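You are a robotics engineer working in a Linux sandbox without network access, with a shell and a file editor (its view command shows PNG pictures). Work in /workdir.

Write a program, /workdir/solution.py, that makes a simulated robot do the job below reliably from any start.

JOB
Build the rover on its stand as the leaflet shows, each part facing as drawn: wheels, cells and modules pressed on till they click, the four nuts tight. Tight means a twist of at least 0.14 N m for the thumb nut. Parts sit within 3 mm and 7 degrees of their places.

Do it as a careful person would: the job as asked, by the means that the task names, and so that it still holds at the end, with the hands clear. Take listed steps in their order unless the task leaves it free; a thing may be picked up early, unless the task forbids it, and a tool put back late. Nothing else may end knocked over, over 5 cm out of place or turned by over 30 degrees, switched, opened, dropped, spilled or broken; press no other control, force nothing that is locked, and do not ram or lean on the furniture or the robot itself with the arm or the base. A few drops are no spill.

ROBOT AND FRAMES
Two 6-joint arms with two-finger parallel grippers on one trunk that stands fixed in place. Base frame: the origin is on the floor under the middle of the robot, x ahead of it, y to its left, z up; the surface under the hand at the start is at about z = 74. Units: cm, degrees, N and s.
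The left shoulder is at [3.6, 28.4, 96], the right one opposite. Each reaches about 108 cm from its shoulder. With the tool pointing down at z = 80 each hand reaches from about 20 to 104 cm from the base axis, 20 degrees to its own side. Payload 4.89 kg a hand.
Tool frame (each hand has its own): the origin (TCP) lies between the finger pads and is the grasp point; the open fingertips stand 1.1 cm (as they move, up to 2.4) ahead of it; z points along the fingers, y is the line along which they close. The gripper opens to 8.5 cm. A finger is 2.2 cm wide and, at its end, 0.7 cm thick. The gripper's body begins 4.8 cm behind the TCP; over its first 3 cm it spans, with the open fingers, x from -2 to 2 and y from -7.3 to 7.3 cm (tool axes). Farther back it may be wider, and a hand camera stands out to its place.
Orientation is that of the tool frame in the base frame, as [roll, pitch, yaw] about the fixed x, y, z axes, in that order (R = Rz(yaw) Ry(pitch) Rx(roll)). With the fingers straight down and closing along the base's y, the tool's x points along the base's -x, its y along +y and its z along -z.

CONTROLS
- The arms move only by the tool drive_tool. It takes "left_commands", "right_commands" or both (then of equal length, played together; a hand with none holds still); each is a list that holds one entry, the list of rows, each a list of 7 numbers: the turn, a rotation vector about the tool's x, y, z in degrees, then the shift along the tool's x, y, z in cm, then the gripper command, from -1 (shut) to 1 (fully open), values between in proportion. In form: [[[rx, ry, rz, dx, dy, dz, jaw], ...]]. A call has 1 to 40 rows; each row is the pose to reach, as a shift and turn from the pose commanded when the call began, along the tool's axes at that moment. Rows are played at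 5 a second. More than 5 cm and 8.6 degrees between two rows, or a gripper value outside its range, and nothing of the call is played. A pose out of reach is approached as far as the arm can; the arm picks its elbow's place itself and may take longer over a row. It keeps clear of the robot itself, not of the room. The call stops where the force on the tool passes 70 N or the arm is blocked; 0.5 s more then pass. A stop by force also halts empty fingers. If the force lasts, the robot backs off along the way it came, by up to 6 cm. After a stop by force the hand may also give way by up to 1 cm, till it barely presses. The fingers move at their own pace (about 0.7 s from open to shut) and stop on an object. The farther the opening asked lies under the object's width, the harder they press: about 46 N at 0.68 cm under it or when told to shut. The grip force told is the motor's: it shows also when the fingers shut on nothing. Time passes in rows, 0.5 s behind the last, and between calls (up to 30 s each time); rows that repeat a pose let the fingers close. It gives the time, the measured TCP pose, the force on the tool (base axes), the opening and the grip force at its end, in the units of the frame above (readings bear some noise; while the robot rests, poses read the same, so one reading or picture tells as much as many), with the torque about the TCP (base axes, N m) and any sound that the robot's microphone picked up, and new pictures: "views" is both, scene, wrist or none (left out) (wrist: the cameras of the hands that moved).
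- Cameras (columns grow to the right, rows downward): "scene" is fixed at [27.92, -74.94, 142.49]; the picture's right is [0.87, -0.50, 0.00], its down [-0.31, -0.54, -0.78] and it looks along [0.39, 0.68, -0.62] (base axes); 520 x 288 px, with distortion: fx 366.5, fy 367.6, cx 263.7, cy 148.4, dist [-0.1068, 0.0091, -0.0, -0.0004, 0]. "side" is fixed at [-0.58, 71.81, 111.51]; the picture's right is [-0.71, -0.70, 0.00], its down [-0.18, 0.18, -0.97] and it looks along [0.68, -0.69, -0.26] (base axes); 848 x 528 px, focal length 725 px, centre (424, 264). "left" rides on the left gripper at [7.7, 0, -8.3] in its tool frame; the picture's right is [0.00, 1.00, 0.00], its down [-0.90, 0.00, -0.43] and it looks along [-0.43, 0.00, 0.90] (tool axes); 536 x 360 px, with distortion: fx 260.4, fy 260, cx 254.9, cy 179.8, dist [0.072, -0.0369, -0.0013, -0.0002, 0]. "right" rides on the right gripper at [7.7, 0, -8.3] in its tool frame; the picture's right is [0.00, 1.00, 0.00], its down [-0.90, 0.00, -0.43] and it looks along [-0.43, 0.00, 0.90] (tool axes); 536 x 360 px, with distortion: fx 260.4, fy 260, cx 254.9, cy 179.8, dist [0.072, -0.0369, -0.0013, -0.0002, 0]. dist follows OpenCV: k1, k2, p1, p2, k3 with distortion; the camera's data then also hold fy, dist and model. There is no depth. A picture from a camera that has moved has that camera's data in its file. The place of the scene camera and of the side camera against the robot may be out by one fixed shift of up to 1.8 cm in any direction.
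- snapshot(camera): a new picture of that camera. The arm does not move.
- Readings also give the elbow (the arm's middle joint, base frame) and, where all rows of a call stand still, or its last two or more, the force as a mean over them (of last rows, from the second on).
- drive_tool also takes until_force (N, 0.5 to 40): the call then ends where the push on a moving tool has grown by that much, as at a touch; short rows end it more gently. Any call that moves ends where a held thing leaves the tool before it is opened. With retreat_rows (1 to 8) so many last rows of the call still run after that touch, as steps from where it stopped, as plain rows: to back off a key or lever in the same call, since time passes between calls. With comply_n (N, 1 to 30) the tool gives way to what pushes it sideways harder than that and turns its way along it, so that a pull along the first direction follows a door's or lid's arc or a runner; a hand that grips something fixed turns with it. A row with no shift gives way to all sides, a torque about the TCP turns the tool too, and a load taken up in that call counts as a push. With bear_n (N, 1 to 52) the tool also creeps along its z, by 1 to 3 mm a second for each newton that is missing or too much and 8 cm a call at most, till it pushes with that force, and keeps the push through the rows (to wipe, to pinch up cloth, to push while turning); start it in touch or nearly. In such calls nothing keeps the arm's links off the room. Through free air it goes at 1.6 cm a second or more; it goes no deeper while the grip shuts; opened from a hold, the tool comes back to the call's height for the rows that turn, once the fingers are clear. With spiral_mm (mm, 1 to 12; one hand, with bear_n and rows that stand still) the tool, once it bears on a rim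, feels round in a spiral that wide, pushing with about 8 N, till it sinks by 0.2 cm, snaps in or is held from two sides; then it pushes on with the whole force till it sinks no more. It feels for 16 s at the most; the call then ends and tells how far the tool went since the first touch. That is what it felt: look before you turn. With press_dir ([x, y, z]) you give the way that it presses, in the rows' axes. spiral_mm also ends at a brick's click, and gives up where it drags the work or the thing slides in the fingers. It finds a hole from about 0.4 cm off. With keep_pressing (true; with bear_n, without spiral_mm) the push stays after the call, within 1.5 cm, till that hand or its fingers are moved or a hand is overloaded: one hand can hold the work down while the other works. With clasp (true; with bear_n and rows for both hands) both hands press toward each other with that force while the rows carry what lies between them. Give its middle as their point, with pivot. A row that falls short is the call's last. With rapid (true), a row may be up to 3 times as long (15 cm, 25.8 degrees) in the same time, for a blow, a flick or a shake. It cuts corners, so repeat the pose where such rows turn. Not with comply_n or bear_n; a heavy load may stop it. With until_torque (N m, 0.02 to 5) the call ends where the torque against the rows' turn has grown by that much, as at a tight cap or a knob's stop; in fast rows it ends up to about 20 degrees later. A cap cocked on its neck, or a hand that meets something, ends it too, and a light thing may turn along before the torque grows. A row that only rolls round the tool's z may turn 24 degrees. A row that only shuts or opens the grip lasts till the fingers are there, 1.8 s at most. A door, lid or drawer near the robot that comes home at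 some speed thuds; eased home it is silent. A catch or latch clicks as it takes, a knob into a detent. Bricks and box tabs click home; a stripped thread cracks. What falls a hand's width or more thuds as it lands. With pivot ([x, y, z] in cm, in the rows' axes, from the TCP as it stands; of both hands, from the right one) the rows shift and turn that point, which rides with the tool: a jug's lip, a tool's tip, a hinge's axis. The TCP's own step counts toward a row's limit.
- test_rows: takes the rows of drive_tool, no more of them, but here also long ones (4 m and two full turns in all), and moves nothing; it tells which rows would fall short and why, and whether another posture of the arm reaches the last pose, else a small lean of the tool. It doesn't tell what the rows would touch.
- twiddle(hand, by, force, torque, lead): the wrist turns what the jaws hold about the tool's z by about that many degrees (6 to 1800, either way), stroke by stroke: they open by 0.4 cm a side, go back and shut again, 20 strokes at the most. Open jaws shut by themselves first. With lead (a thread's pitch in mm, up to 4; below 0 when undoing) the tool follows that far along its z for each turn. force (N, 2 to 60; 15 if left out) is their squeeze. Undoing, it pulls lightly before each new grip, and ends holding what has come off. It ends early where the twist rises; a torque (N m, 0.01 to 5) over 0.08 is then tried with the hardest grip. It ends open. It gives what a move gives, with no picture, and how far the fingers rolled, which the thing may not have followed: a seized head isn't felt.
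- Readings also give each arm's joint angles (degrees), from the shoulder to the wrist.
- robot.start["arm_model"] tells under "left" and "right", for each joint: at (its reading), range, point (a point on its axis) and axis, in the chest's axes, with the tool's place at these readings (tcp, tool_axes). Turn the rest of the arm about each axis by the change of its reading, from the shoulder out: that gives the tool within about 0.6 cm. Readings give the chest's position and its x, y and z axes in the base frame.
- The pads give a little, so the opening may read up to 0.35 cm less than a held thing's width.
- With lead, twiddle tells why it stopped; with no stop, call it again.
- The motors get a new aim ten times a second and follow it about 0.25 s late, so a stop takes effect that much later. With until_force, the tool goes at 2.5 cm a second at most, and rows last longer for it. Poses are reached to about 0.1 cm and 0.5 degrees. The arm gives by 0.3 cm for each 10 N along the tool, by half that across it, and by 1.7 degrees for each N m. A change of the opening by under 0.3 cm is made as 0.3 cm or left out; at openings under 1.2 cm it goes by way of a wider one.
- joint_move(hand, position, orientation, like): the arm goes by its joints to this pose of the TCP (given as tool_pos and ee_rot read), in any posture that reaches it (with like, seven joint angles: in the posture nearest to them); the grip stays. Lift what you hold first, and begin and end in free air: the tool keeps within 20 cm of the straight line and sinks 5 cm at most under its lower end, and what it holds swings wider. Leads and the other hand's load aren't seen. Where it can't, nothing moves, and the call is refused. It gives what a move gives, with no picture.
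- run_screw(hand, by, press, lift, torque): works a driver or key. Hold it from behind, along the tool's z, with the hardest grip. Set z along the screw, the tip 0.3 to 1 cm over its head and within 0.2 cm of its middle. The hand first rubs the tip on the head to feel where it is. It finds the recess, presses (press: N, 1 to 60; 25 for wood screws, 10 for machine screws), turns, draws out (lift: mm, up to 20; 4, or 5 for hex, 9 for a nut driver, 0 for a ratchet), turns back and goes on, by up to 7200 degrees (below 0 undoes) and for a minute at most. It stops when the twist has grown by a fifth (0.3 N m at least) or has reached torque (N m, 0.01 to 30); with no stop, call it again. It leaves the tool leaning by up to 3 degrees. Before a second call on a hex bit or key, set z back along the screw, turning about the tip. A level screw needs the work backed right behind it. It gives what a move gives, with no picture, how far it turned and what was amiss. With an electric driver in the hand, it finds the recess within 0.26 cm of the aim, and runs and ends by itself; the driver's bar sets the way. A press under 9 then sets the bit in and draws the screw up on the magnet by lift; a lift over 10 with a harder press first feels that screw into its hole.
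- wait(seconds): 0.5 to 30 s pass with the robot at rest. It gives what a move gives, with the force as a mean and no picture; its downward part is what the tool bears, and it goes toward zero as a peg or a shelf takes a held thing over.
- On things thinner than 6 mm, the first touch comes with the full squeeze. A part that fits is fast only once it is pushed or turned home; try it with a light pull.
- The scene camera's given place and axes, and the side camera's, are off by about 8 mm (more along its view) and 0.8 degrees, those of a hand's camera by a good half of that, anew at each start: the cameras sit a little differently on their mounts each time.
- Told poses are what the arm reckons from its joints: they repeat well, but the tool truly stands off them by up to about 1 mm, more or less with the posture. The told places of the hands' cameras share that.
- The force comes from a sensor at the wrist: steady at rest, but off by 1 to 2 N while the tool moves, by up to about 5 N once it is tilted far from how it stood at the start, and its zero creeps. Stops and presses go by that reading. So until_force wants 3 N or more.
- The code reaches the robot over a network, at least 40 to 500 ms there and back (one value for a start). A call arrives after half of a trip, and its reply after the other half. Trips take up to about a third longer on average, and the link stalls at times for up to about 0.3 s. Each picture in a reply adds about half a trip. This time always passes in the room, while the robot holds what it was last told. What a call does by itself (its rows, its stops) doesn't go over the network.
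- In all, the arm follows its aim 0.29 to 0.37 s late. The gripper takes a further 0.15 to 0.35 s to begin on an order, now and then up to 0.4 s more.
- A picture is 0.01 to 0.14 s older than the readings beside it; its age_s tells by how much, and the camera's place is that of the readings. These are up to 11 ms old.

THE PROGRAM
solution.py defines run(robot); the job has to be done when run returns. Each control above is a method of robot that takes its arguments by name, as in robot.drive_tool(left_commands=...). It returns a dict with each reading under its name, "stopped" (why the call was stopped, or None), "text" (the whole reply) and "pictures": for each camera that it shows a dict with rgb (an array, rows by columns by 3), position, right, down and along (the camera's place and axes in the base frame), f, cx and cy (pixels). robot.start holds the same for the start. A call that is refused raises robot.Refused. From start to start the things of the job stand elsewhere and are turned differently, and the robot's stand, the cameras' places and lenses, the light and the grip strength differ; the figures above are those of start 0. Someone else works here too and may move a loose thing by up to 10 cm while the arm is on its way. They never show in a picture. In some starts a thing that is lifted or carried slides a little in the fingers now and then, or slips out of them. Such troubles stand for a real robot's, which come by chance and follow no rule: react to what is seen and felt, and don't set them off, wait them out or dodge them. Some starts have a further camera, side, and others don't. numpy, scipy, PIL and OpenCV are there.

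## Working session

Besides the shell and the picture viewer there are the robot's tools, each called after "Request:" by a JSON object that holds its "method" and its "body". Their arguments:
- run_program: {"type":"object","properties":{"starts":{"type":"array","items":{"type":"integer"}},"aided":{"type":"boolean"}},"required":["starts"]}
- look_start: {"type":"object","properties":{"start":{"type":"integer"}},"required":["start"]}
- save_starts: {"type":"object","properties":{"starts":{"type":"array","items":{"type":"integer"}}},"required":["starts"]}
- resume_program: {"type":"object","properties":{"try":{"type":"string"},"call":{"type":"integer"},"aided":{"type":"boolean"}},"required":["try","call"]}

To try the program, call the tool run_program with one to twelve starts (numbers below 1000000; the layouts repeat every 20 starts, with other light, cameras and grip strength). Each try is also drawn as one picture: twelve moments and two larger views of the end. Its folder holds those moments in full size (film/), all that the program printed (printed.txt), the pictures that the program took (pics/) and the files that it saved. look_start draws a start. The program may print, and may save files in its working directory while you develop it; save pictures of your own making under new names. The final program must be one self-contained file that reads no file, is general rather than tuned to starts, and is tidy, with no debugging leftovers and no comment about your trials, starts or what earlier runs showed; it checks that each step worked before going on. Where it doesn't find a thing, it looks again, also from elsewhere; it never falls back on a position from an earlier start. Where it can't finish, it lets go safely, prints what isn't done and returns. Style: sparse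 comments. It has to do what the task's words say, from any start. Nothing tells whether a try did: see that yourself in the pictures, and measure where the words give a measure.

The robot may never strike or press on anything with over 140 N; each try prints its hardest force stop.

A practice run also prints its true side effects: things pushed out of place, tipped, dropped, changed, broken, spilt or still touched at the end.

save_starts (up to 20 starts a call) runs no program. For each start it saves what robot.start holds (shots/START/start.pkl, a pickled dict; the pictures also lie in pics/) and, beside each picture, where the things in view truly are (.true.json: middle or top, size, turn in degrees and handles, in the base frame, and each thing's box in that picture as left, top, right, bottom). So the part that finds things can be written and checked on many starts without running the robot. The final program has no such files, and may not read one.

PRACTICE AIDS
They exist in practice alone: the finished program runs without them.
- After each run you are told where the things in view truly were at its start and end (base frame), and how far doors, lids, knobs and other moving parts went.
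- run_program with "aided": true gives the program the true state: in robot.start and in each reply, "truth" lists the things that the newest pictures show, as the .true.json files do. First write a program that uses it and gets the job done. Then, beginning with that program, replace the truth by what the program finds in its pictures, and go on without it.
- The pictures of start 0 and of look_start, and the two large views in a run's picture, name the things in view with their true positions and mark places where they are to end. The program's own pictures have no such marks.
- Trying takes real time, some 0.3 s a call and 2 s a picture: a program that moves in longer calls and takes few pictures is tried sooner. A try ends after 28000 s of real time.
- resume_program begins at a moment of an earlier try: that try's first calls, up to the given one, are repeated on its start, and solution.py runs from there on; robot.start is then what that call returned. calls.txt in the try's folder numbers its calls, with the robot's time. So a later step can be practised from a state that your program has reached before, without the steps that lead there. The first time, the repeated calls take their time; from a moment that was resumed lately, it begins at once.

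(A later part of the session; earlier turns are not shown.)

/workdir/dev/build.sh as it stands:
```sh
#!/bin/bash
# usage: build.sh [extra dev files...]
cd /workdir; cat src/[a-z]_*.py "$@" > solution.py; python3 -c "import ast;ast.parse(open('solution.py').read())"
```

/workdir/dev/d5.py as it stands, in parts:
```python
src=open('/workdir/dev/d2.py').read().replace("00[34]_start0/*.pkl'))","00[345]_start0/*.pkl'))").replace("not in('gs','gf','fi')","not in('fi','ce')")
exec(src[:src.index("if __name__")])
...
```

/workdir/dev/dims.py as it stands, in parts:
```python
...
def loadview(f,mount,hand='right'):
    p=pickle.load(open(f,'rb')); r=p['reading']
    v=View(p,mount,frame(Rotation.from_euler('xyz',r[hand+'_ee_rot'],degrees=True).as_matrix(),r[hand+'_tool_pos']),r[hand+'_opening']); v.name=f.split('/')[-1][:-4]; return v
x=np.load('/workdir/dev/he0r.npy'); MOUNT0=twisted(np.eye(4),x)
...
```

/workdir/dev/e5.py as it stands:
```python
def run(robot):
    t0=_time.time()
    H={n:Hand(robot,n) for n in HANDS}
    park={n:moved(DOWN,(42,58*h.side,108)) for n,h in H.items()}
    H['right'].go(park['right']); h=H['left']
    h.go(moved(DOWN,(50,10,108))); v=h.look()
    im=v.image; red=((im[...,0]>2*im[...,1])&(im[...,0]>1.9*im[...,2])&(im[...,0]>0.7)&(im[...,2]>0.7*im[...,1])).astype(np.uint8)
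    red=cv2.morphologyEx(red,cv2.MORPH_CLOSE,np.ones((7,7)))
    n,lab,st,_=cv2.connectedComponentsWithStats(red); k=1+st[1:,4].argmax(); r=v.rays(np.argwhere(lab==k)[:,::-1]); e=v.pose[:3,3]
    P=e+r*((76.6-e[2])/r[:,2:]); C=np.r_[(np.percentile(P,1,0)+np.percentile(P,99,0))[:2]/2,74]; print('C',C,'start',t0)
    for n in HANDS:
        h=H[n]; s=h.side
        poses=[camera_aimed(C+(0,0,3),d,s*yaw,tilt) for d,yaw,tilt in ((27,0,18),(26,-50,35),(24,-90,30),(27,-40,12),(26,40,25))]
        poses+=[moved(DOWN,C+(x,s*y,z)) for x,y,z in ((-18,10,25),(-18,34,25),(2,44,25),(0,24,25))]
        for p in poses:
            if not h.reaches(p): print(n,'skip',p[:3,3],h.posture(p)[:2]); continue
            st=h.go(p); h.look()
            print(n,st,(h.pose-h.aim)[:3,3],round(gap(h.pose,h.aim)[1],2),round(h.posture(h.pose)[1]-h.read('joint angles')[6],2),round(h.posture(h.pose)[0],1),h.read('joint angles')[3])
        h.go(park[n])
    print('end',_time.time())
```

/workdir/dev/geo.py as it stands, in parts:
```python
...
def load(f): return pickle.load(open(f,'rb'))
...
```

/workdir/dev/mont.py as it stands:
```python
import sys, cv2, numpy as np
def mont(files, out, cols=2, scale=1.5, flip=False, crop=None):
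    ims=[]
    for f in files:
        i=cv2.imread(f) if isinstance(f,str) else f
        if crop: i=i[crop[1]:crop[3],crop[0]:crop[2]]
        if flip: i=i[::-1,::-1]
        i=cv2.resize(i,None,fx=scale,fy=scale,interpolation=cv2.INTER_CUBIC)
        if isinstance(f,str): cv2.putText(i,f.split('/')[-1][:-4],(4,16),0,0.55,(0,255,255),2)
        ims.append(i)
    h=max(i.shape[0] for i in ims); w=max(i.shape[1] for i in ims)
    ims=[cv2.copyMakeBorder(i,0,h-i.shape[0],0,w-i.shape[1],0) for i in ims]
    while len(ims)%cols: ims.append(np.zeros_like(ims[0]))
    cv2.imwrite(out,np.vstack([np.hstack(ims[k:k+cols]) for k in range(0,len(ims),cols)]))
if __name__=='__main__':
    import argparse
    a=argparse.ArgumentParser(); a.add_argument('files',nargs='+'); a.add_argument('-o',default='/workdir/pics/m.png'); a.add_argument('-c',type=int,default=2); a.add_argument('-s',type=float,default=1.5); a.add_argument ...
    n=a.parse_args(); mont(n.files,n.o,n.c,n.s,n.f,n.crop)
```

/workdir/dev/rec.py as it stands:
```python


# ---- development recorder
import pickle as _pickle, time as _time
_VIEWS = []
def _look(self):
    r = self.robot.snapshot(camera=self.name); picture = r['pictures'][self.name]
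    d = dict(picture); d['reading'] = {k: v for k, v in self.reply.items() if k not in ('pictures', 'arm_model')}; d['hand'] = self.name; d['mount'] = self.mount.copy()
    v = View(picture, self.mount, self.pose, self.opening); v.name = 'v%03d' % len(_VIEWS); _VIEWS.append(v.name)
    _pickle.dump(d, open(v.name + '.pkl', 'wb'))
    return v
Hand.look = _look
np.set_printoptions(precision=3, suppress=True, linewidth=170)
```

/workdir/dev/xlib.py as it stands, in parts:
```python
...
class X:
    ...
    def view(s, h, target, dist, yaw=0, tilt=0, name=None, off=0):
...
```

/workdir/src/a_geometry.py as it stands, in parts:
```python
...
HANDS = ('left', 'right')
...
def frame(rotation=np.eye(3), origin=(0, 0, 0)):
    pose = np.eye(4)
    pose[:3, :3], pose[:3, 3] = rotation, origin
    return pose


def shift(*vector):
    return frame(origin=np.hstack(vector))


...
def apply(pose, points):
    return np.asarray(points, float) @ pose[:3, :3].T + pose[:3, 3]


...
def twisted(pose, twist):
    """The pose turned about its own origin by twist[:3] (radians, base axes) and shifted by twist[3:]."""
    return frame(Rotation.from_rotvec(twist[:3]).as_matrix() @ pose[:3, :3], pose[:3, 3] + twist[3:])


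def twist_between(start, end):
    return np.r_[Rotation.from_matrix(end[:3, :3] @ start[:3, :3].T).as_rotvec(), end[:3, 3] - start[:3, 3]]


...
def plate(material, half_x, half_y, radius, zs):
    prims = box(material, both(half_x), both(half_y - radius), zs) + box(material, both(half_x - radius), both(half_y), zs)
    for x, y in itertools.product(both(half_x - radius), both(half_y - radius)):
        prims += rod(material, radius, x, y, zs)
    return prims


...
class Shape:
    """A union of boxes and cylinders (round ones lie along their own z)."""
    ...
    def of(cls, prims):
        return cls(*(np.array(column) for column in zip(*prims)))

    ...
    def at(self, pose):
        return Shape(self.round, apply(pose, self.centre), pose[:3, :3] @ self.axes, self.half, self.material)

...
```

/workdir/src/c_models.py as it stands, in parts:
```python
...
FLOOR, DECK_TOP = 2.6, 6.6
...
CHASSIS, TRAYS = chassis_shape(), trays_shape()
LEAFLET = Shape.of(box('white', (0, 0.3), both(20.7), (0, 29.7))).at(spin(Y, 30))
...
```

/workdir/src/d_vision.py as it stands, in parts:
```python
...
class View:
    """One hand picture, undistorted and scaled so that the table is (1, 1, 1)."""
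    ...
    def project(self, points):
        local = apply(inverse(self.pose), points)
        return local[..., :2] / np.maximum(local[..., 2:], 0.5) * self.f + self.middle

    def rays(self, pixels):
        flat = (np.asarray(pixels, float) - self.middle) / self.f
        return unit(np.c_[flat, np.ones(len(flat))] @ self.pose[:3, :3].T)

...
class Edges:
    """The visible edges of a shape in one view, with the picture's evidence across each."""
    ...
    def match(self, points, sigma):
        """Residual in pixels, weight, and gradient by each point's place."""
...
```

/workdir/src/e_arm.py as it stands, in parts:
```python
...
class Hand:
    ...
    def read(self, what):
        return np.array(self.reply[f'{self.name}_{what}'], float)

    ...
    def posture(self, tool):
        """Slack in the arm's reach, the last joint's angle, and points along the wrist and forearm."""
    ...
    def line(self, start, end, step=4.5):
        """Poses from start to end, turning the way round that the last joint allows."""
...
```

View /workdir/pics/m.png

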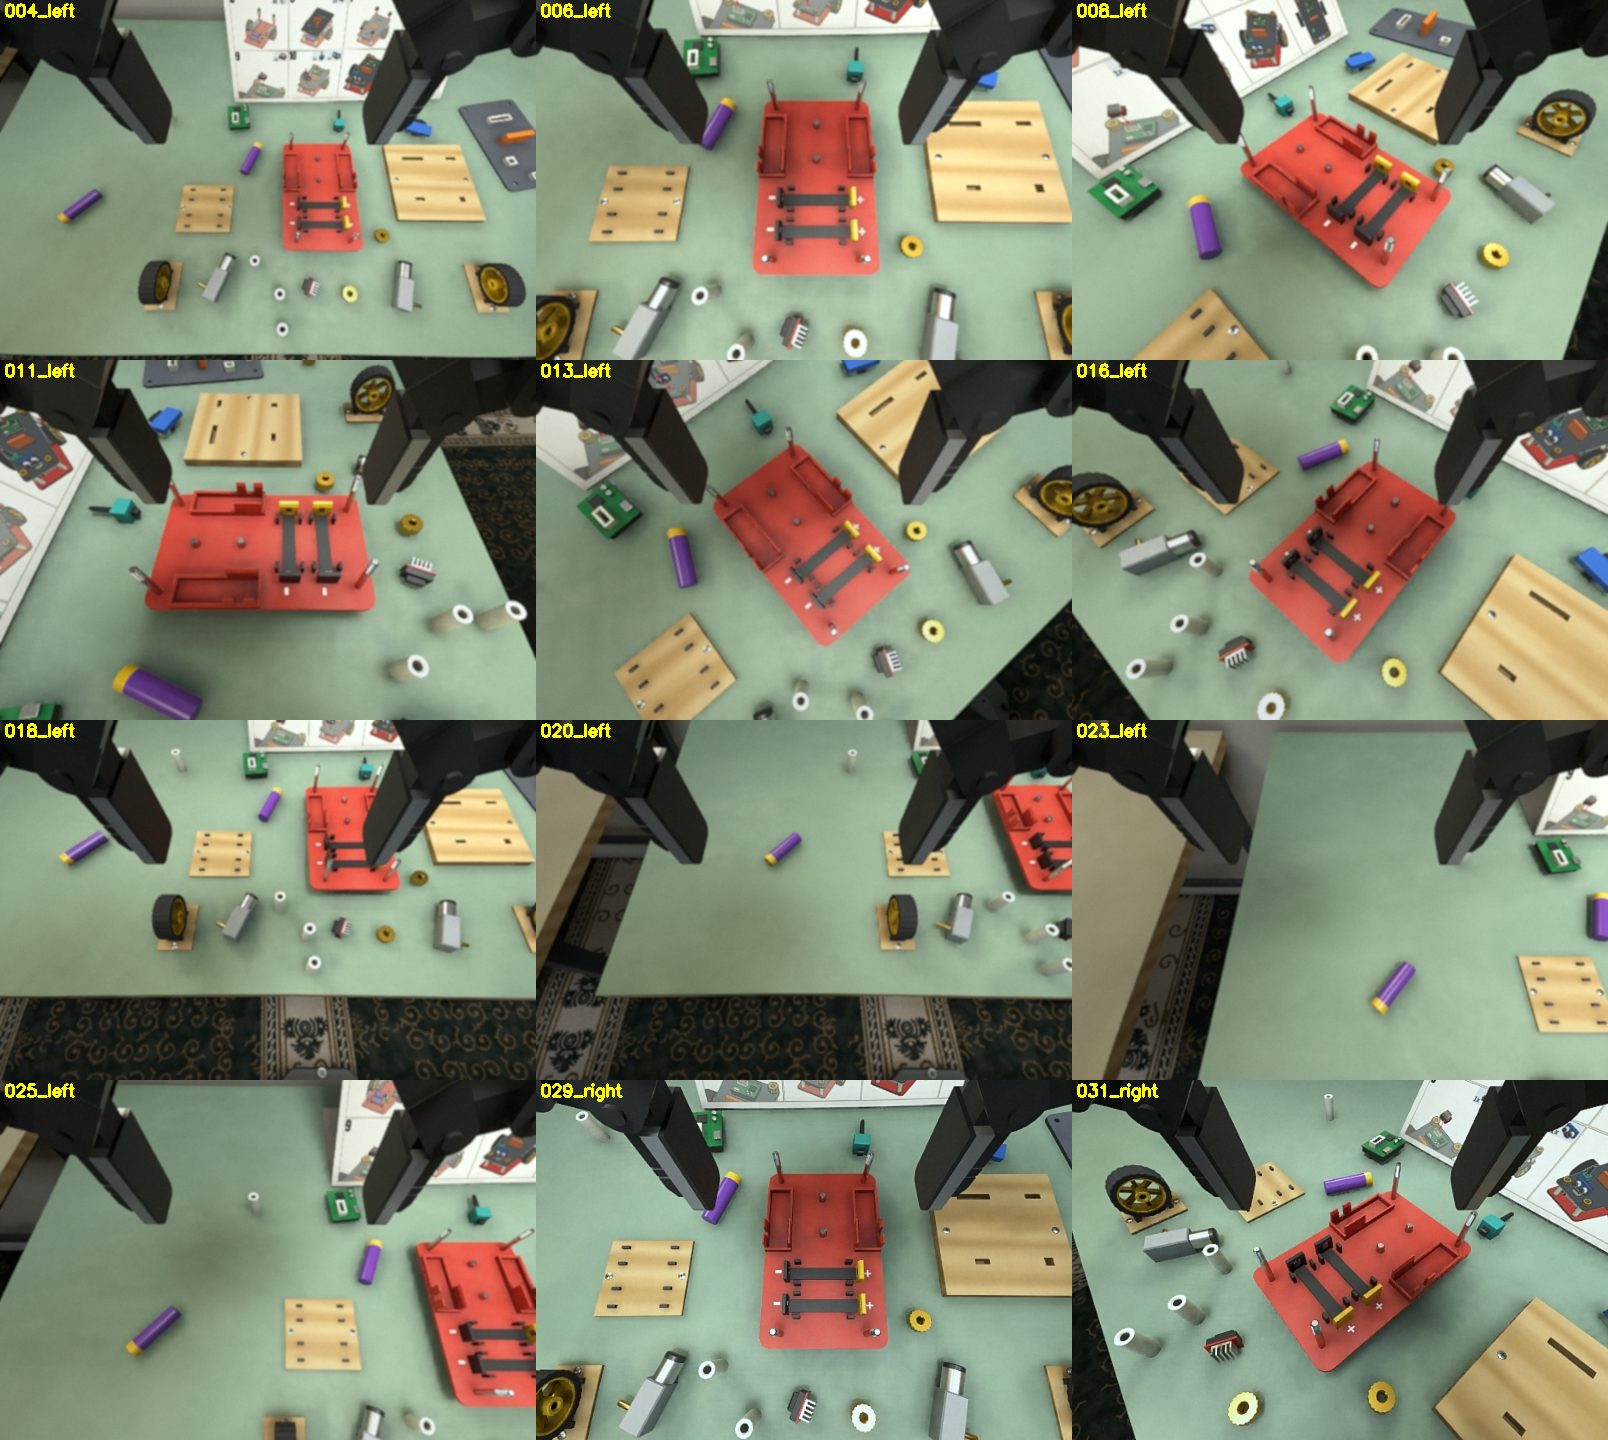

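```bash
cd /workdir && python3 - <<'E'
s=open('dev/e5.py').read()
s=s.replace("; print('C',C,'start',t0)","").replace("print(n,'skip',p[:3,3],h.posture(p)[:2]); continue","continue")
s='\n'.join(l for l in s.split('\n') if not l.strip().startswith('print('))
open('dev/e5.py','w').write(s)
E
dev/build.sh dev/rec.py dev/e5.py
```

```text
(no output)
```

Request:
{"method": "run_program", "body": {"starts": [0,3,7,9,12,13,16,19]}}

```text
start 0: the program ran to its end; ended at 67 s after 41 calls; force stops 0; side effects: none; picture: runs/007_start0/film.png
truly, at the start (base frame, cm): rover motor middle [58.1, 20.7, 75.2], turned 15.0 degrees; rover motor middle [52.8, -8.2, 75.2], turned 167.0 degrees; deck spacer middle [60.0, 37.2, 75.8], turned -160.0 degrees; deck spacer middle [51.5, 17.1, 75.8], turned -116.0 degrees; deck spacer middle [67.5, 19.6, 75.8], turned 91.0 degrees; deck spacer middle [78.8, 17.1, 75.8], turned 75.0 degrees; rover deck middle [85.9, -32.7, 75.4], turned 103.0 degrees; rover wheel middle [56.2, 31.4, 77.2], turned 0.0 degrees; rover wheel middle [56.2, -15.4, 77.2], turned 180.0 degrees; rover cell middle [69.9, 39.4, 74.9], turned -122.0 degrees; rover cell middle [87.5, 38.0, 74.9], turned 92.0 degrees; thumb nut middle [49.3, -19.0, 74.6], turned 22.0 degrees; thumb nut middle [64.1, -22.8, 74.6], turned -64.0 degrees; thumb nut middle [55.7, 1.8, 74.6], turned -54.0 degrees; thumb nut middle [53.4, -29.0, 74.6], turned -16.0 degrees; control board middle [54.2, 8.2, 75.2], turned -25.0 degrees
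truly, at the end (base frame, cm): rover motor middle [58.1, 20.7, 75.2], turned 15.0 degrees; rover motor middle [52.8, -8.2, 75.2], turned 167.0 degrees; deck spacer middle [60.0, 37.2, 75.8], turned -160.0 degrees; deck spacer middle [51.5, 17.1, 75.8], turned -116.0 degrees; deck spacer middle [67.5, 19.6, 75.8], turned 91.0 degrees; deck spacer middle [78.8, 17.1, 75.8], turned 75.0 degrees; rover deck middle [85.9, -32.7, 75.4], turned 103.0 degrees; rover wheel middle [56.2, 31.4, 77.2], turned 0.0 degrees; rover wheel middle [56.2, -15.4, 77.2], turned 180.0 degrees; rover cell middle [69.9, 39.4, 74.9], turned -122.0 degrees; rover cell middle [87.5, 38.0, 74.9], turned 92.0 degrees; thumb nut middle [49.3, -19.0, 74.6], turned 22.0 degrees; thumb nut middle [64.1, -22.8, 74.6], turned -64.0 degrees; thumb nut middle [55.7, 1.8, 74.6], turned -54.0 degrees; thumb nut middle [53.4, -29.0, 74.6], turned -16.0 degrees; control board middle [54.2, 8.2, 75.2], turned -25.0 degrees

start 3: the program ran to its end; ended at 66 s after 41 calls; force stops 0; side effects: none; picture: runs/007_start3/film.png
truly, at the start (base frame, cm): rover motor middle [42.7, 27.3, 75.2], turned 5.0 degrees; rover motor middle [37.8, -2.4, 75.2], turned 165.0 degrees; deck spacer middle [58.9, 24.7, 75.8], turned 147.0 degrees; deck spacer middle [63.0, 22.2, 75.8], turned 148.0 degrees; deck spacer middle [52.3, 21.6, 75.8], turned -3.0 degrees; deck spacer middle [69.9, 17.0, 75.8], turned -122.0 degrees; rover deck middle [67.4, -31.5, 75.4], turned 169.0 degrees; rover wheel middle [41.2, 36.4, 77.2], turned 0.0 degrees; rover wheel middle [41.2, -10.4, 77.2], turned 180.0 degrees; rover cell middle [49.6, 45.7, 74.9], turned 89.0 degrees; rover cell middle [61.0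, 40.5, 74.9], turned -86.0 degrees; thumb nut middle [69.3, 9.2, 74.6], turned 84.0 degrees; thumb nut middle [44.6, -17.5, 74.6], turned 54.0 degrees; thumb nut middle [39.1, -33.9, 74.6], turned -50.0 degrees; thumb nut middle [42.0, -28.0, 74.6], turned 122.0 degrees; control board middle [62.2, -4.3, 75.7], turned -90.0 degrees
truly, at the end (base frame, cm): rover motor middle [42.7, 27.3, 75.2], turned 5.0 degrees; rover motor middle [37.8, -2.4, 75.2], turned 165.0 degrees; deck spacer middle [58.9, 24.7, 75.8], turned 147.0 degrees; deck spacer middle [63.0, 22.2, 75.8], turned 148.0 degrees; deck spacer middle [52.3, 21.6, 75.8], turned -3.0 degrees; deck spacer middle [69.9, 17.0, 75.8], turned -122.0 degrees; rover deck middle [67.4, -31.5, 75.4], turned 169.0 degrees; rover wheel middle [41.2, 36.4, 77.2], turned 0.0 degrees; rover wheel middle [41.2, -10.4, 77.2], turned 180.0 degrees; rover cell middle [49.6, 45.7, 74.9], turned 89.0 degrees; rover cell middle [61.0, 40.5, 74.9], turned -86.0 degrees; thumb nut middle [69.3, 9.2, 74.6], turned 84.0 degrees; thumb nut middle [44.6, -17.5, 74.6], turned 54.0 degrees; thumb nut middle [39.1, -33.9, 74.6], turned -50.0 degrees; thumb nut middle [42.0, -28.0, 74.6], turned 122.0 degrees; control board middle [62.2, -4.3, 75.7], turned -90.0 degrees

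start 7: the program ran to its end; ended at 58 s after 39 calls; force stops 0; side effects: none; picture: runs/007_start7/film.png
truly, at the start (base frame, cm): rover motor middle [53.4, 24.3, 75.2], turned 26.0 degrees; rover motor middle [57.5, -4.0, 75.2], turned -178.0 degrees; deck spacer middle [64.7, 24.0, 75.8], turned -67.0 degrees; deck spacer middle [55.2, 9.9, 75.8], turned -158.0 degrees; deck spacer middle [65.9, 49.8, 75.8], turned 97.0 degrees; deck spacer middle [70.2, 23.6, 75.8], turned 54.0 degrees; rover deck middle [79.7, -27.3, 75.4], turned 17.0 degrees; rover wheel middle [56.2, 36.4, 77.2], turned 0.0 degrees; rover wheel middle [56.2, -10.4, 77.2], turned 180.0 degrees; rover cell middle [88.9, 41.9, 74.9], turned 13.0 degrees; rover cell middle [85.9, 33.7, 74.9], turned -17.0 degrees; thumb nut middle [56.8, -16.0, 74.6], turned -4.0 degrees; thumb nut middle [62.5, -25.2, 74.6], turned 6.0 degrees; thumb nut middle [58.2, -24.9, 74.6], turned -36.0 degrees; thumb nut middle [49.6, -6.1, 74.6], turned 2.0 degrees; control board middle [83.2, -6.1, 75.2], turned -45.0 degrees
truly, at the end (base frame, cm): rover motor middle [53.4, 24.3, 75.2], turned 26.0 degrees; rover motor middle [57.5, -4.0, 75.2], turned -178.0 degrees; deck spacer middle [64.7, 24.0, 75.8], turned -67.0 degrees; deck spacer middle [55.2, 9.9, 75.8], turned -158.0 degrees; deck spacer middle [65.9, 49.8, 75.8], turned 97.0 degrees; deck spacer middle [70.2, 23.6, 75.8], turned 54.0 degrees; rover deck middle [79.7, -27.3, 75.4], turned 17.0 degrees; rover wheel middle [56.2, 36.4, 77.2], turned 0.0 degrees; rover wheel middle [56.2, -10.4, 77.2], turned 180.0 degrees; rover cell middle [88.9, 41.9, 74.9], turned 13.0 degrees; rover cell middle [85.9, 33.7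, 74.9], turned -17.0 degrees; thumb nut middle [56.8, -16.0, 74.6], turned -4.0 degrees; thumb nut middle [62.5, -25.2, 74.6], turned 6.0 degrees; thumb nut middle [58.2, -24.9, 74.6], turned -36.0 degrees; thumb nut middle [49.6, -6.1, 74.6], turned 2.0 degrees; control board middle [83.2, -6.1, 75.2], turned -45.0 degrees

start 9: the program ran to its end; ended at 58 s after 41 calls; force stops 0; side effects: none; picture: runs/007_start9/film.png
truly, at the start (base frame, cm): rover motor middle [50.8, 10.4, 75.2], turned -11.0 degrees; rover motor middle [51.2, -17.6, 75.2], turned -170.0 degrees; deck spacer middle [76.5, -11.7, 75.8], turned 1.0 degrees; deck spacer middle [51.1, 16.2, 75.8], turned 172.0 degrees; deck spacer middle [79.3, -0.4, 75.8], turned 32.0 degrees; deck spacer middle [61.2, 26.0, 75.8], turned 163.0 degrees; rover deck middle [68.3, -44.4, 75.4], turned -5.0 degrees; rover wheel middle [51.2, 21.4, 77.2], turned 0.0 degrees; rover wheel middle [51.2, -25.4, 77.2], turned 180.0 degrees; rover cell middle [81.5, 27.0, 74.9], turned -73.0 degrees; rover cell middle [81.2, 36.1, 74.9], turned 55.0 degrees; thumb nut middle [44.2, -15.1, 74.6], turned 151.0 degrees; thumb nut middle [57.0, -30.3, 74.6], turned 175.0 degrees; thumb nut middle [52.7, -37.3, 74.6], turned 146.0 degrees; thumb nut middle [56.1, -50.3, 74.6], turned -26.0 degrees; control board middle [77.2, -18.5, 75.2], turned -108.0 degrees
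truly, at the end (base frame, cm): rover motor middle [50.8, 10.4, 75.2], turned -11.0 degrees; rover motor middle [51.2, -17.6, 75.2], turned -170.0 degrees; deck spacer middle [76.5, -11.7, 75.8], turned 1.0 degrees; deck spacer middle [51.1, 16.2, 75.8], turned 172.0 degrees; deck spacer middle [79.3, -0.4, 75.8], turned 32.0 degrees; deck spacer middle [61.2, 26.0, 75.8], turned 163.0 degrees; rover deck middle [68.3, -44.4, 75.4], turned -5.0 degrees; rover wheel middle [51.2, 21.4, 77.2], turned 0.0 degrees; rover wheel middle [51.2, -25.4, 77.2], turned 180.0 degrees; rover cell middle [81.5, 27.0, 74.9], turned -73.0 degrees; rover cell middle [81.2, 36.1, 74.9], turned 55.0 degrees; thumb nut middle [44.2, -15.1, 74.6], turned 151.0 degrees; thumb nut middle [57.0, -30.3, 74.6], turned 175.0 degrees; thumb nut middle [52.7, -37.3, 74.6], turned 146.0 degrees; thumb nut middle [56.1, -50.3, 74.6], turned -26.0 degrees; control board middle [77.2, -18.5, 75.2], turned -108.0 degrees

start 12: the program ran to its end; ended at 57 s after 41 calls; force stops 0; side effects: none; picture: runs/007_start12/film.png
truly, at the start (base frame, cm): rover motor middle [41.7, 14.1, 75.2], turned -15.0 degrees; rover motor middle [44.2, -9.3, 75.2], turned -166.0 degrees; deck spacer middle [53.4, 36.4, 75.8], turned 77.0 degrees; deck spacer middle [54.8, 40.4, 75.8], turned -125.0 degrees; deck spacer middle [42.6, 8.1, 75.8], turned 78.0 degrees; deck spacer middle [61.0, 13.0, 75.8], turned 166.0 degrees; rover deck middle [56.3, -40.7, 75.4], turned -14.0 degrees; rover wheel middle [41.2, 26.4, 77.2], turned 0.0 degrees; rover wheel middle [41.2, -20.4, 77.2], turned 180.0 degrees; rover cell middle [69.7, 23.0, 74.9], turned 140.0 degrees; rover cell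 middle [39.3, 5.5, 74.9], turned -90.0 degrees; thumb nut middle [39.7, -2.7, 74.6], turned -33.0 degrees; thumb nut middle [36.8, -11.0, 74.6], turned -141.0 degrees; thumb nut middle [77.9, -27.2, 74.6], turned 125.0 degrees; thumb nut middle [73.1, -31.0, 74.6], turned -94.0 degrees; control board middle [56.0, -6.9, 75.2], turned -178.0 degrees
truly, at the end (base frame, cm): rover motor middle [41.7, 14.1, 75.2], turned -15.0 degrees; rover motor middle [44.2, -9.3, 75.2], turned -166.0 degrees; deck spacer middle [53.4, 36.4, 75.8], turned 77.0 degrees; deck spacer middle [54.8, 40.4, 75.8], turned -125.0 degrees; deck spacer middle [42.6, 8.1, 75.8], turned 78.0 degrees; deck spacer middle [61.0, 13.0, 75.8], turned 166.0 degrees; rover deck middle [56.3, -40.7, 75.4], turned -14.0 degrees; rover wheel middle [41.2, 26.4, 77.2], turned 0.0 degrees; rover wheel middle [41.2, -20.4, 77.2], turned 180.0 degrees; rover cell middle [69.7, 23.0, 74.9], turned 140.0 degrees; rover cell middle [39.3, 5.5, 74.9], turned -90.0 degrees; thumb nut middle [39.7, -2.7, 74.6], turned -33.0 degrees; thumb nut middle [36.8, -11.0, 74.6], turned -141.0 degrees; thumb nut middle [77.9, -27.2, 74.6], turned 125.0 degrees; thumb nut middle [73.1, -31.0, 74.6], turned -94.0 degrees; control board middle [56.0, -6.9, 75.2], turned -178.0 degrees

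start 13: the program ran to its end; ended at 73 s after 41 calls; force stops 0; side effects: none; picture: runs/007_start13/film.png
truly, at the start (base frame, cm): rover motor middle [50.3, 12.4, 75.2], turned -26.0 degrees; rover motor middle [53.3, -9.5, 75.2], turned 171.0 degrees; deck spacer middle [64.0, 34.6, 75.8], turned 73.0 degrees; deck spacer middle [74.7, 26.2, 75.8], turned 90.0 degrees; deck spacer middle [70.8, 31.1, 75.8], turned 80.0 degrees; deck spacer middle [51.9, 22.9, 75.8], turned 105.0 degrees; rover deck middle [65.5, -37.5, 75.4], turned -72.0 degrees; rover wheel middle [51.2, 31.4, 77.2], turned 0.0 degrees; rover wheel middle [51.2, -15.4, 77.2], turned 180.0 degrees; rover cell middle [58.8, 40.2, 74.9], turned -75.0 degrees; rover cell middle [77.7, 35.9, 74.9], turned -165.0 degrees; thumb nut middle [59.8, -3.1, 74.6], turned 81.0 degrees; thumb nut middle [47.3, 3.7, 74.6], turned -102.0 degrees; thumb nut middle [54.5, -4.6, 74.6], turned 173.0 degrees; thumb nut middle [47.4, -20.5, 74.6], turned -83.0 degrees; control board middle [77.0, -12.9, 75.4], turned 37.0 degrees
truly, at the end (base frame, cm): rover motor middle [50.3, 12.4, 75.2], turned -26.0 degrees; rover motor middle [53.3, -9.5, 75.2], turned 171.0 degrees; deck spacer middle [64.0, 34.6, 75.8], turned 73.0 degrees; deck spacer middle [74.7, 26.2, 75.8], turned 90.0 degrees; deck spacer middle [70.8, 31.1, 75.8], turned 80.0 degrees; deck spacer middle [51.9, 22.9, 75.8], turned 105.0 degrees; rover deck middle [65.5, -37.5, 75.4], turned -72.0 degrees; rover wheel middle [51.2, 31.4, 77.2], turned 0.0 degrees; rover wheel middle [51.2, -15.4, 77.2], turned 180.0 degrees; rover cell middle [58.8, 40.2, 74.9], turned -75.0 degrees; rover cell middle [77.7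, 35.9, 74.9], turned -165.0 degrees; thumb nut middle [59.8, -3.1, 74.6], turned 81.0 degrees; thumb nut middle [47.3, 3.7, 74.6], turned -102.0 degrees; thumb nut middle [54.5, -4.6, 74.6], turned 173.0 degrees; thumb nut middle [47.4, -20.5, 74.6], turned -83.0 degrees; control board middle [77.0, -12.9, 75.4], turned 37.0 degrees

start 16: the program ran to its end; ended at 55 s after 39 calls; force stops 0; side effects: none; picture: runs/007_start16/film.png
truly, at the start (base frame, cm): rover motor middle [57.6, 23.9, 75.2], turned 28.0 degrees; rover motor middle [53.8, 1.0, 75.2], turned 180.0 degrees; deck spacer middle [70.3, 41.0, 75.8], turned -48.0 degrees; deck spacer middle [80.2, 44.4, 75.8], turned -14.0 degrees; deck spacer middle [66.5, 45.1, 75.8], turned 167.0 degrees; deck spacer middle [77.5, 30.9, 75.8], turned -136.0 degrees; rover deck middle [78.3, -21.3, 75.4], turned -90.0 degrees; rover wheel middle [56.2, 36.4, 77.2], turned 0.0 degrees; rover wheel middle [56.2, -10.4, 77.2], turned 180.0 degrees; rover cell middle [66.2, 23.4, 74.9], turned -3.0 degrees; rover cell middle [80.2, 36.8, 74.9], turned 164.0 degrees; thumb nut middle [59.9, -20.0, 74.6], turned -47.0 degrees; thumb nut middle [63.1, -38.5, 74.6], turned -119.0 degrees; thumb nut middle [63.2, -32.1, 74.6], turned -2.0 degrees; thumb nut middle [54.2, -30.8, 74.6], turned 96.0 degrees; control board middle [71.1, 2.3, 75.3], turned -40.0 degrees
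truly, at the end (base frame, cm): rover motor middle [57.6, 23.9, 75.2], turned 28.0 degrees; rover motor middle [53.8, 1.0, 75.2], turned 180.0 degrees; deck spacer middle [70.3, 41.0, 75.8], turned -48.0 degrees; deck spacer middle [80.2, 44.4, 75.8], turned -14.0 degrees; deck spacer middle [66.5, 45.1, 75.8], turned 167.0 degrees; deck spacer middle [77.5, 30.9, 75.8], turned -136.0 degrees; rover deck middle [78.3, -21.3, 75.4], turned -90.0 degrees; rover wheel middle [56.2, 36.4, 77.2], turned 0.0 degrees; rover wheel middle [56.2, -10.4, 77.2], turned 180.0 degrees; rover cell middle [66.2, 23.4, 74.9], turned -3.0 degrees; rover cell middle [80.2, 36.8, 74.9], turned 164.0 degrees; thumb nut middle [59.9, -20.0, 74.6], turned -47.0 degrees; thumb nut middle [63.1, -38.5, 74.6], turned -119.0 degrees; thumb nut middle [63.2, -32.1, 74.6], turned -2.0 degrees; thumb nut middle [54.2, -30.8, 74.6], turned 96.0 degrees; control board middle [71.1, 2.3, 75.3], turned -40.0 degrees

start 19: the program ran to its end; ended at 65 s after 41 calls; force stops 0; side effects: none; picture: runs/007_start19/film.png
truly, at the start (base frame, cm): rover motor middle [54.3, 10.9, 75.2], turned 32.0 degrees; rover motor middle [53.6, -11.9, 75.2], turned -175.0 degrees; deck spacer middle [65.4, 14.1, 75.8], turned -53.0 degrees; deck spacer middle [86.3, -14.5, 75.8], turned -157.0 degrees; deck spacer middle [84.6, 20.8, 75.8], turned -166.0 degrees; deck spacer middle [60.0, 41.7, 75.8], turned -22.0 degrees; rover deck middle [73.6, -31.0, 75.4], turned -94.0 degrees; rover wheel middle [56.2, 26.4, 77.2], turned 0.0 degrees; rover wheel middle [56.2, -20.4, 77.2], turned 180.0 degrees; rover cell middle [71.5, 12.7, 74.9], turned 5.0 degrees; rover cell middle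 [65.7, 22.1, 75.3], turned 27.0 degrees; thumb nut middle [88.2, -22.1, 74.6], turned 43.0 degrees; thumb nut middle [60.7, -10.0, 74.6], turned 115.0 degrees; thumb nut middle [56.7, -42.1, 74.6], turned 71.0 degrees; thumb nut middle [53.8, -30.5, 74.6], turned -165.0 degrees; control board middle [85.1, 0.5, 75.2], turned -32.0 degrees
truly, at the end (base frame, cm): rover motor middle [54.3, 10.9, 75.2], turned 32.0 degrees; rover motor middle [53.6, -11.9, 75.2], turned -175.0 degrees; deck spacer middle [65.4, 14.1, 75.8], turned -53.0 degrees; deck spacer middle [86.3, -14.5, 75.8], turned -157.0 degrees; deck spacer middle [84.6, 20.8, 75.8], turned -166.0 degrees; deck spacer middle [60.0, 41.7, 75.8], turned -22.0 degrees; rover deck middle [73.6, -31.0, 75.4], turned -94.0 degrees; rover wheel middle [56.2, 26.4, 77.2], turned 0.0 degrees; rover wheel middle [56.2, -20.4, 77.2], turned 180.0 degrees; rover cell middle [71.5, 12.7, 74.9], turned 5.0 degrees; rover cell middle [65.7, 22.1, 75.3], turned 27.0 degrees; thumb nut middle [88.2, -22.1, 74.6], turned 43.0 degrees; thumb nut middle [60.7, -10.0, 74.6], turned 115.0 degrees; thumb nut middle [56.7, -42.1, 74.6], turned 71.0 degrees; thumb nut middle [53.8, -30.5, 74.6], turned -165.0 degrees; control board middle [85.1, 0.5, 75.2], turned -32.0 degrees
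```

```bash
ls /workdir/runs; du -sh /workdir/runs; df -h /workdir | tail -1
```

```text
002_start0
003_start0
004_start0
005_start0
006_start1
006_start2
007_start0
007_start12
007_start13
007_start16
007_start19
007_start3
007_start7
007_start9
335M	/workdir/runs
/dev/vda        252G  1.8G   80G   3% /
```

```bash
cd /workdir && cat >> src/d_vision.py <<'E'


ROUGH = ((14, 7.0), (9, 4.0), (6, 2.5))
FINE = ((4, 1.5), (2.5, 0.8), (2, 0.5))


def stiffness(degrees, cm, axes=np.eye(3)):
    """The weight of a belief that a pose is right within these spreads along the axes."""
    turn = np.kron(np.eye(2), axes)
    return turn @ np.diag(np.r_[np.radians(np.ones(3) * degrees), np.ones(3) * cm] ** -2.0) @ turn.T


def fit(shape, pose, views, scenery, belief, passes=FINE, calibrate=False, expected=None):
    """Moves a shape onto the pictures' edges; returns its pose and the share of its edges that were found.

    belief ties the pose to the expected one. With calibrate, the camera's mount is corrected as well.
    """
    expected = pose if expected is None else expected
    size = 12 + 3 * len(views)
    prior = np.diag(np.r_[np.zeros(12), np.full(size - 12, 0.03 ** -2)])
    prior[:6, :6] = belief
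    prior[6:12, 6:12] = stiffness(0.8, 0.6) if calibrate else stiffness(1e-4, 1e-5)
    drift, found = np.zeros((len(views), 3)), [np.zeros(1)]
    for reach, sigma in passes:
        edges = [Edges(view, shape, pose, scenery, reach) for view in views]
        for _ in range(3):
            state = np.r_[twist_between(expected, pose), twist_between(np.eye(4), views[0].mount) * calibrate, drift.ravel()]
            normal, pull, found = prior.copy(), -prior @ state, [np.zeros(1)]
            for k, seen in enumerate(edges):
                if not len(seen.points):
                    continue
                points, told = apply(pose, seen.points), seen.view.told[:3, :3]
                residual, weight, gradient = seen.match(points + drift[k], sigma)
                slope = np.zeros((len(points), size))
                slope[:, :6] = np.c_[np.cross(points - pose[:3, 3], gradient), gradient]
                slope[:, 6:12] = -np.c_[np.cross(points - seen.view.pose[:3, 3], gradient) @ told, gradient @ told]
                slope[:, 12 + 3 * k:15 + 3 * k] = gradient
                normal += slope.T @ (slope * weight[:, None]) / sigma ** 2
                pull += slope.T @ (weight * residual) / sigma ** 2
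                found.append(weight)
            step = np.linalg.solve(normal, pull)
            pose, drift = twisted(pose, step[:6]), drift + step[12:].reshape(-1, 3)
            if calibrate:
                views[0].mount[:] = twisted(views[0].mount, step[6:12])
    return pose, float(np.concatenate(found).mean())
E
cat > dev/off.py <<'E'
"""offline helpers"""
import sys,glob,pickle,json,time,os; sys.path.insert(0,'/workdir/dev')
import numpy as np
for _f in sorted(glob.glob('/workdir/src/[a-z]_*.py')): exec(compile(open(_f).read(),_f,'exec'))
from mont import mont
np.set_printoptions(precision=3,suppress=True,linewidth=170)
SURVEYS={int(d.split('start')[1]):d for d in sorted(glob.glob('/workdir/runs/00[67]_start*'))}
def loadview(f,mounts=None):
    p=pickle.load(open(f,'rb')); r=p['reading']; hand=p['hand']
    v=View(p,mounts[hand] if mounts else p['mount'],frame(Rotation.from_euler('xyz',r[hand+'_ee_rot'],degrees=True).as_matrix(),r[hand+'_tool_pos']),r[hand+'_opening']); v.name=f.split('/')[-1][:-4]; v.side=hand; v.extra=p; return v
def loadrun(d,mounts=None): return [loadview(f,mounts) for f in sorted(glob.glob(d+'/v*.pkl'))]
def show(p): return '%s %s'%(p[:3,3].round(3),Rotation.from_matrix(p[:3,:3]).as_euler('xyz',degrees=True).round(2))
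def bgr(v): return np.clip(255*(np.maximum(v.image,0)*v.table/255)**0.75,0,255)[:,:,::-1].astype(np.uint8)
def draw(v,items,scenery=(),size=420,r=None,c=None):
    """items: [(shape,pose)]; zoomed on the first"""
    E=[(Edges(v,sh,pose,scenery,2),pose) for sh,pose in items]
    e,pose=E[0]
    uv=v.project(apply(pose,e.points)) if len(e.points) else v.project(pose[None,:3,3]); c=(uv.min(0)+uv.max(0))/2 if c is None else c; r=r or max(np.ptp(uv,axis=0).max()/2*1.25,15); s=size/2/r
    M=np.array([[-s,0,size/2+s*c[0]],[0,-s,size/2+s*c[1]]])
    im=cv2.warpAffine(bgr(v),M,(size,size),flags=cv2.INTER_CUBIC)
    for e,pose in E:
      if len(e.points):
        uv=v.project(apply(pose,e.points)); _,w,_=e.match(apply(pose,e.points),0.8)
        for p,n,ww in zip(uv,e.normal,w):
          t=n[::-1]*(1,-1); a,b=[tuple(int(16*q) for q in M@np.r_[p+k*t,1]) for k in(-.8,.8)]
          cv2.line(im,a,b,(0,255,0) if ww>.25 else (255,0,255),1,cv2.LINE_AA,4)
    cv2.putText(im,getattr(v,'name',''),(4,14),0,.5,(0,255,255),1)
    return im
def truth(s):
    out={}
    for f in glob.glob(f'/workdir/shots/{s}/pics/*.true.json'):
        for t in json.load(open(f))['things']: out[(t['name'],tuple(t['centre']))]=t
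    return list(out.values())
E
cat > dev/t1.py <<'E'
from off import *
PLATE=Shape.of(plate('red', 9.5, 6.0, 1.1, (FLOOR - 0.4, FLOOR)))
res={}
for s,d in sorted(SURVEYS.items()):
    mounts={h:np.eye(4) for h in HANDS}; V=loadrun(d,mounts); v=V[0]
    im=v.image; red=((im[...,0]>2*im[...,1])&(im[...,0]>1.9*im[...,2])&(im[...,0]>0.7)&(im[...,2]>0.7*im[...,1])).astype(np.uint8)
    red=cv2.morphologyEx(red,cv2.MORPH_CLOSE,np.ones((7,7)))
    n,lab,st,_=cv2.connectedComponentsWithStats(red); k=1+st[1:,4].argmax(); r=v.rays(np.argwhere(lab==k)[:,::-1]); e=v.pose[:3,3]
    P=e+r*((76.6-e[2])/r[:,2:]); C=np.r_[(np.percentile(P,1,0)+np.percentile(P,99,0))[:2]/2,74]
    res[s]={'mounts':mounts}
    for h in HANDS:
        t0=time.time()
        vs=[v for v in V[1:] if v.side==h and abs(v.tool[2,2]+1)+abs(v.tool[0,0]+1)>0.005]
        p=shift(C); bel=stiffness((0.1,0.1,5),(2,2,0.1))
        p,q0=fit(PLATE,p,vs,[],bel,ROUGH,True)
        p,q=fit(CHASSIS,p,vs,[TRAYS.at(p)],bel,FINE,True,expected=shift(C))
        tw=twist_between(np.eye(4),mounts[h])
        print(s,h,len(vs),(C-p[:3,3])[:2].round(1),show(p),round(q0,2),round(q,2),np.degrees(tw[:3]).round(2),tw[3:].round(2),round(time.time()-t0,1))
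        res[s][h]=p
pickle.dump(res,open('/workdir/dev/cal.pkl','wb'))
E
cd dev && python3 t1.py
```

```text
0 left 5 [0.  0.1] [70.01   8.045 73.997] [ 0.02  0.07 -0.16] 0.83 0.46 [ 0.21 -0.05  0.34] [-0.1  -0.08 -0.36] 0.5
0 right 5 [0.1 0.1] [69.948  8.094 73.989] [ 0.09  0.06 -0.13] 0.82 0.54 [ 0.09 -0.03 -0.33] [ 0.37 -0.36  0.19] 0.5
1 left 5 [-1.   0.5] [60.009  3.02  73.975] [-0.07  0.13 -0.04] 0.82 0.48 [-0.31 -0.1  -0.13] [-0.54  0.59  0.25] 0.5
1 right 5 [-1.   0.6] [60.019  3.002 74.008] [0.02 0.   0.03] 0.83 0.58 [ 0.18  0.24 -0.02] [-0.03  0.1   0.55] 0.5
2 left 5 [-0.1 -0.5] [55.02  -1.982 73.984] [ 0.02  0.06 -0.28] 0.85 0.58 [0.15 0.45 0.04] [0.01 0.1  0.22] 0.5
2 right 5 [-0.1 -0.5] [55.028 -1.991 73.992] [ 0.06  0.01 -0.06] 0.85 0.59 [ 0.15 -0.25 -0.03] [-0.3   0.07 -0.57] 0.5
3 left 5 [ 0.1 -0.2] [54.968 12.997 73.993] [-0.    0.11  0.05] 0.82 0.54 [0.26 0.38 0.37] [-0.11  0.14  0.17] 0.5
3 right 5 [ 0.  -0.2] [55.044 13.038 74.029] [ 0.16  0.11 -0.15] 0.79 0.44 [0.12 0.07 0.41] [ 0.32  0.03 -0.67] 0.5
7 left 5 [-0.1 -0.3] [69.988 12.978 73.988] [-0.03  0.09 -0.24] 0.84 0.55 [ 0.16  0.44 -0.  ] [-0.12  0.06  0.36] 0.5
7 right 4 [-0.1 -0.3] [70.021 12.998 74.08 ] [0.09 0.04 0.37] 0.81 0.51 [-0.15  0.3  -0.09] [ 0.36 -0.32  0.54] 0.4
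9 left 5 [-1.1  0.8] [65.066 -2.015 73.964] [-0.07  0.04  0.09] 0.83 0.52 [-0.83 -0.43  0.02] [-0.45  0.15  0.25] 0.5
9 right 5 [-1.   0.8] [64.964 -2.017 73.995] [-0.02  0.09 -0.23] 0.84 0.57 [-0.26  0.41  0.28] [-0.06 -0.07 -0.71] 0.5
12 left 5 [-1.   0.2] [55.048  3.008 73.969] [-0.04  0.06  0.1 ] 0.83 0.49 [-0.32 -0.12 -0.32] [-0.05  0.59 -0.15] 0.5
12 right 5 [-1.   0.2] [55.02   2.971 73.98 ] [0.03 0.03 0.01] 0.8 0.47 [ 0.22  0.26 -0.19] [-0.29  0.18  1.4 ] 0.5
13 left 5 [0.1 0.2] [64.987  8.024 74.014] [0.03 0.05 0.01] 0.82 0.5 [ 0.34  0.13 -0.34] [-0.34  0.02 -0.07] 0.5
13 right 5 [0.1 0.2] [64.978  8.056 73.984] [0.11 0.02 0.02] 0.82 0.54 [0.16 0.29 0.02] [0.48 0.19 0.69] 0.5
16 left 5 [0.6 0.2] [69.992 13.051 73.989] [-0.05  0.13  0.06] 0.83 0.56 [-0.01  0.22 -0.43] [-0.34 -0.67  0.13] 0.5
16 right 4 [0.5 0.2] [70.024 12.998 73.963] [0.13 0.1  0.09] 0.82 0.52 [-0.31  0.12 -0.31] [-0.01  0.26  0.24] 0.4
19 left 5 [-0.3 -0.6] [70.004  3.005 73.963] [-0.02  0.08 -0.18] 0.83 0.48 [-0.44  0.29 -0.78] [ 0.13 -0.53  0.05] 0.5
19 right 5 [-0.3 -0.6] [70.003  2.971 74.051] [ 0.04  0.07 -0.36] 0.82 0.53 [-0.13 -0.31  0.23] [-0.51 -0.02  0.61] 0.5
```

```bash
cd /workdir/dev && cat > t2.py <<'E'
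from off import *
cal=pickle.load(open('cal.pkl','rb'))
groups={'holder':lambda c:(c[:,1]<-12)&(c[:,0]>-8),'rack':lambda c:(c[:,1]>12)&(c[:,0]>-8),'chockL':lambda c:(c[:,1]>12)&(c[:,0]<-8),'chockR':lambda c:(c[:,1]<12)&(c[:,0]<-8)}
ims=[]
for s,d in sorted(SURVEYS.items()):
    V=loadrun(d,cal[s]['mounts']); p=cal[s]['left']; p=shift(np.round(p[:3,3]))
    line=str(s)
    for g,f in groups.items():
        sh=TRAYS[f(TRAYS.centre)]; c=sh.centre[0]; loc=sh.at(shift(-c))
        q,w=fit(loc,p@shift(c),V,[CHASSIS.at(p)],stiffness((.01,.01,3),(1,1,.1)),((6,2.5),)+FINE)
        tw=twist_between(p@shift(c),q); line+=' | %s %s %.1f %.2f'%(g,tw[3:].round(2),np.degrees(tw[2]),w)
    print(line)
    if s in (0,9): ims+=[draw(v,[(TRAYS,p),(CHASSIS,p),(LEAFLET,p@shift(15.5,-3.5,0))],size=640,r=220,c=np.array([268,180])) for v in (V[0],V[3],V[-1])]
mont(ims,'/workdir/pics/m.png',3,1)
E
python3 t2.py
```

```text
0 | holder [-0.08  0.08  0.01] -0.2 0.75 | rack [ 0.02 -0.01  0.01] -0.2 0.63 | chockL [-0.    0.08  0.09] -0.1 0.25 | chockR [-0.11  0.14  0.03] -0.3 0.27
1 | holder [0.01 0.   0.01] -0.0 0.75 | rack [ 0.02 -0.06 -0.04] 0.0 0.63 | chockL [0.   0.   0.02] 0.2 0.25 | chockR [-0.01  0.02  0.05] 0.0 0.26
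2 | holder [-0.02 -0.01 -0.02] -0.1 0.81 | rack [ 0.06 -0.04 -0.05] -0.2 0.66 | chockL [0.04 0.07 0.01] -0.0 0.25 | chockR [-0.08  0.02 -0.05] -0.2 0.23
3 | holder [-0.01  0.04  0.05] -0.1 0.53 | rack [ 0.01 -0.07  0.04] -0.0 0.58 | chockL [-0.   -0.01  0.12] -0.1 0.24 | chockR [-0.04  0.07  0.05] -0.3 0.26
7 | holder [-0.05  0.02  0.08] 0.1 0.62 | rack [-0.02 -0.1   0.05] -0.0 0.58 | chockL [-0.04 -0.02  0.09] -0.2 0.22 | chockR [-0.07  0.02  0.06] -0.2 0.26
9 | holder [ 0.01 -0.01  0.03] -0.2 0.71 | rack [ 0.07 -0.1  -0.05] -0.1 0.63 | chockL [ 0.06 -0.01 -0.  ] -0.0 0.27 | chockR [-0.03  0.04  0.07] 0.2 0.24
12 | holder [0.03 0.02 0.02] -0.0 0.64 | rack [ 0.04 -0.08 -0.04] 0.0 0.64 | chockL [ 0.02  0.02 -0.02] 0.2 0.26 | chockR [0.03 0.03 0.  ] -0.1 0.26
13 | holder [-0.03  0.06  0.01] -0.0 0.69 | rack [-0.01 -0.03  0.03] -0.0 0.63 | chockL [-0.01  0.04  0.09] 0.0 0.25 | chockR [-0.05  0.1   0.05] -0.1 0.29
16 | holder [ 0.    0.03 -0.02] 0.0 0.66 | rack [ 0.   -0.04 -0.04] 0.0 0.64 | chockL [-0.01  0.03  0.01] 0.1 0.27 | chockR [-0.02  0.02  0.01] 0.1 0.29
19 | holder [-0.06 -0.04  0.03] -0.3 0.69 | rack [ 0.08 -0.07 -0.04] -0.2 0.57 | chockL [0.07 0.05 0.01] -0.3 0.24 | chockR [-0.11  0.02 -0.01] -0.1 0.25
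```

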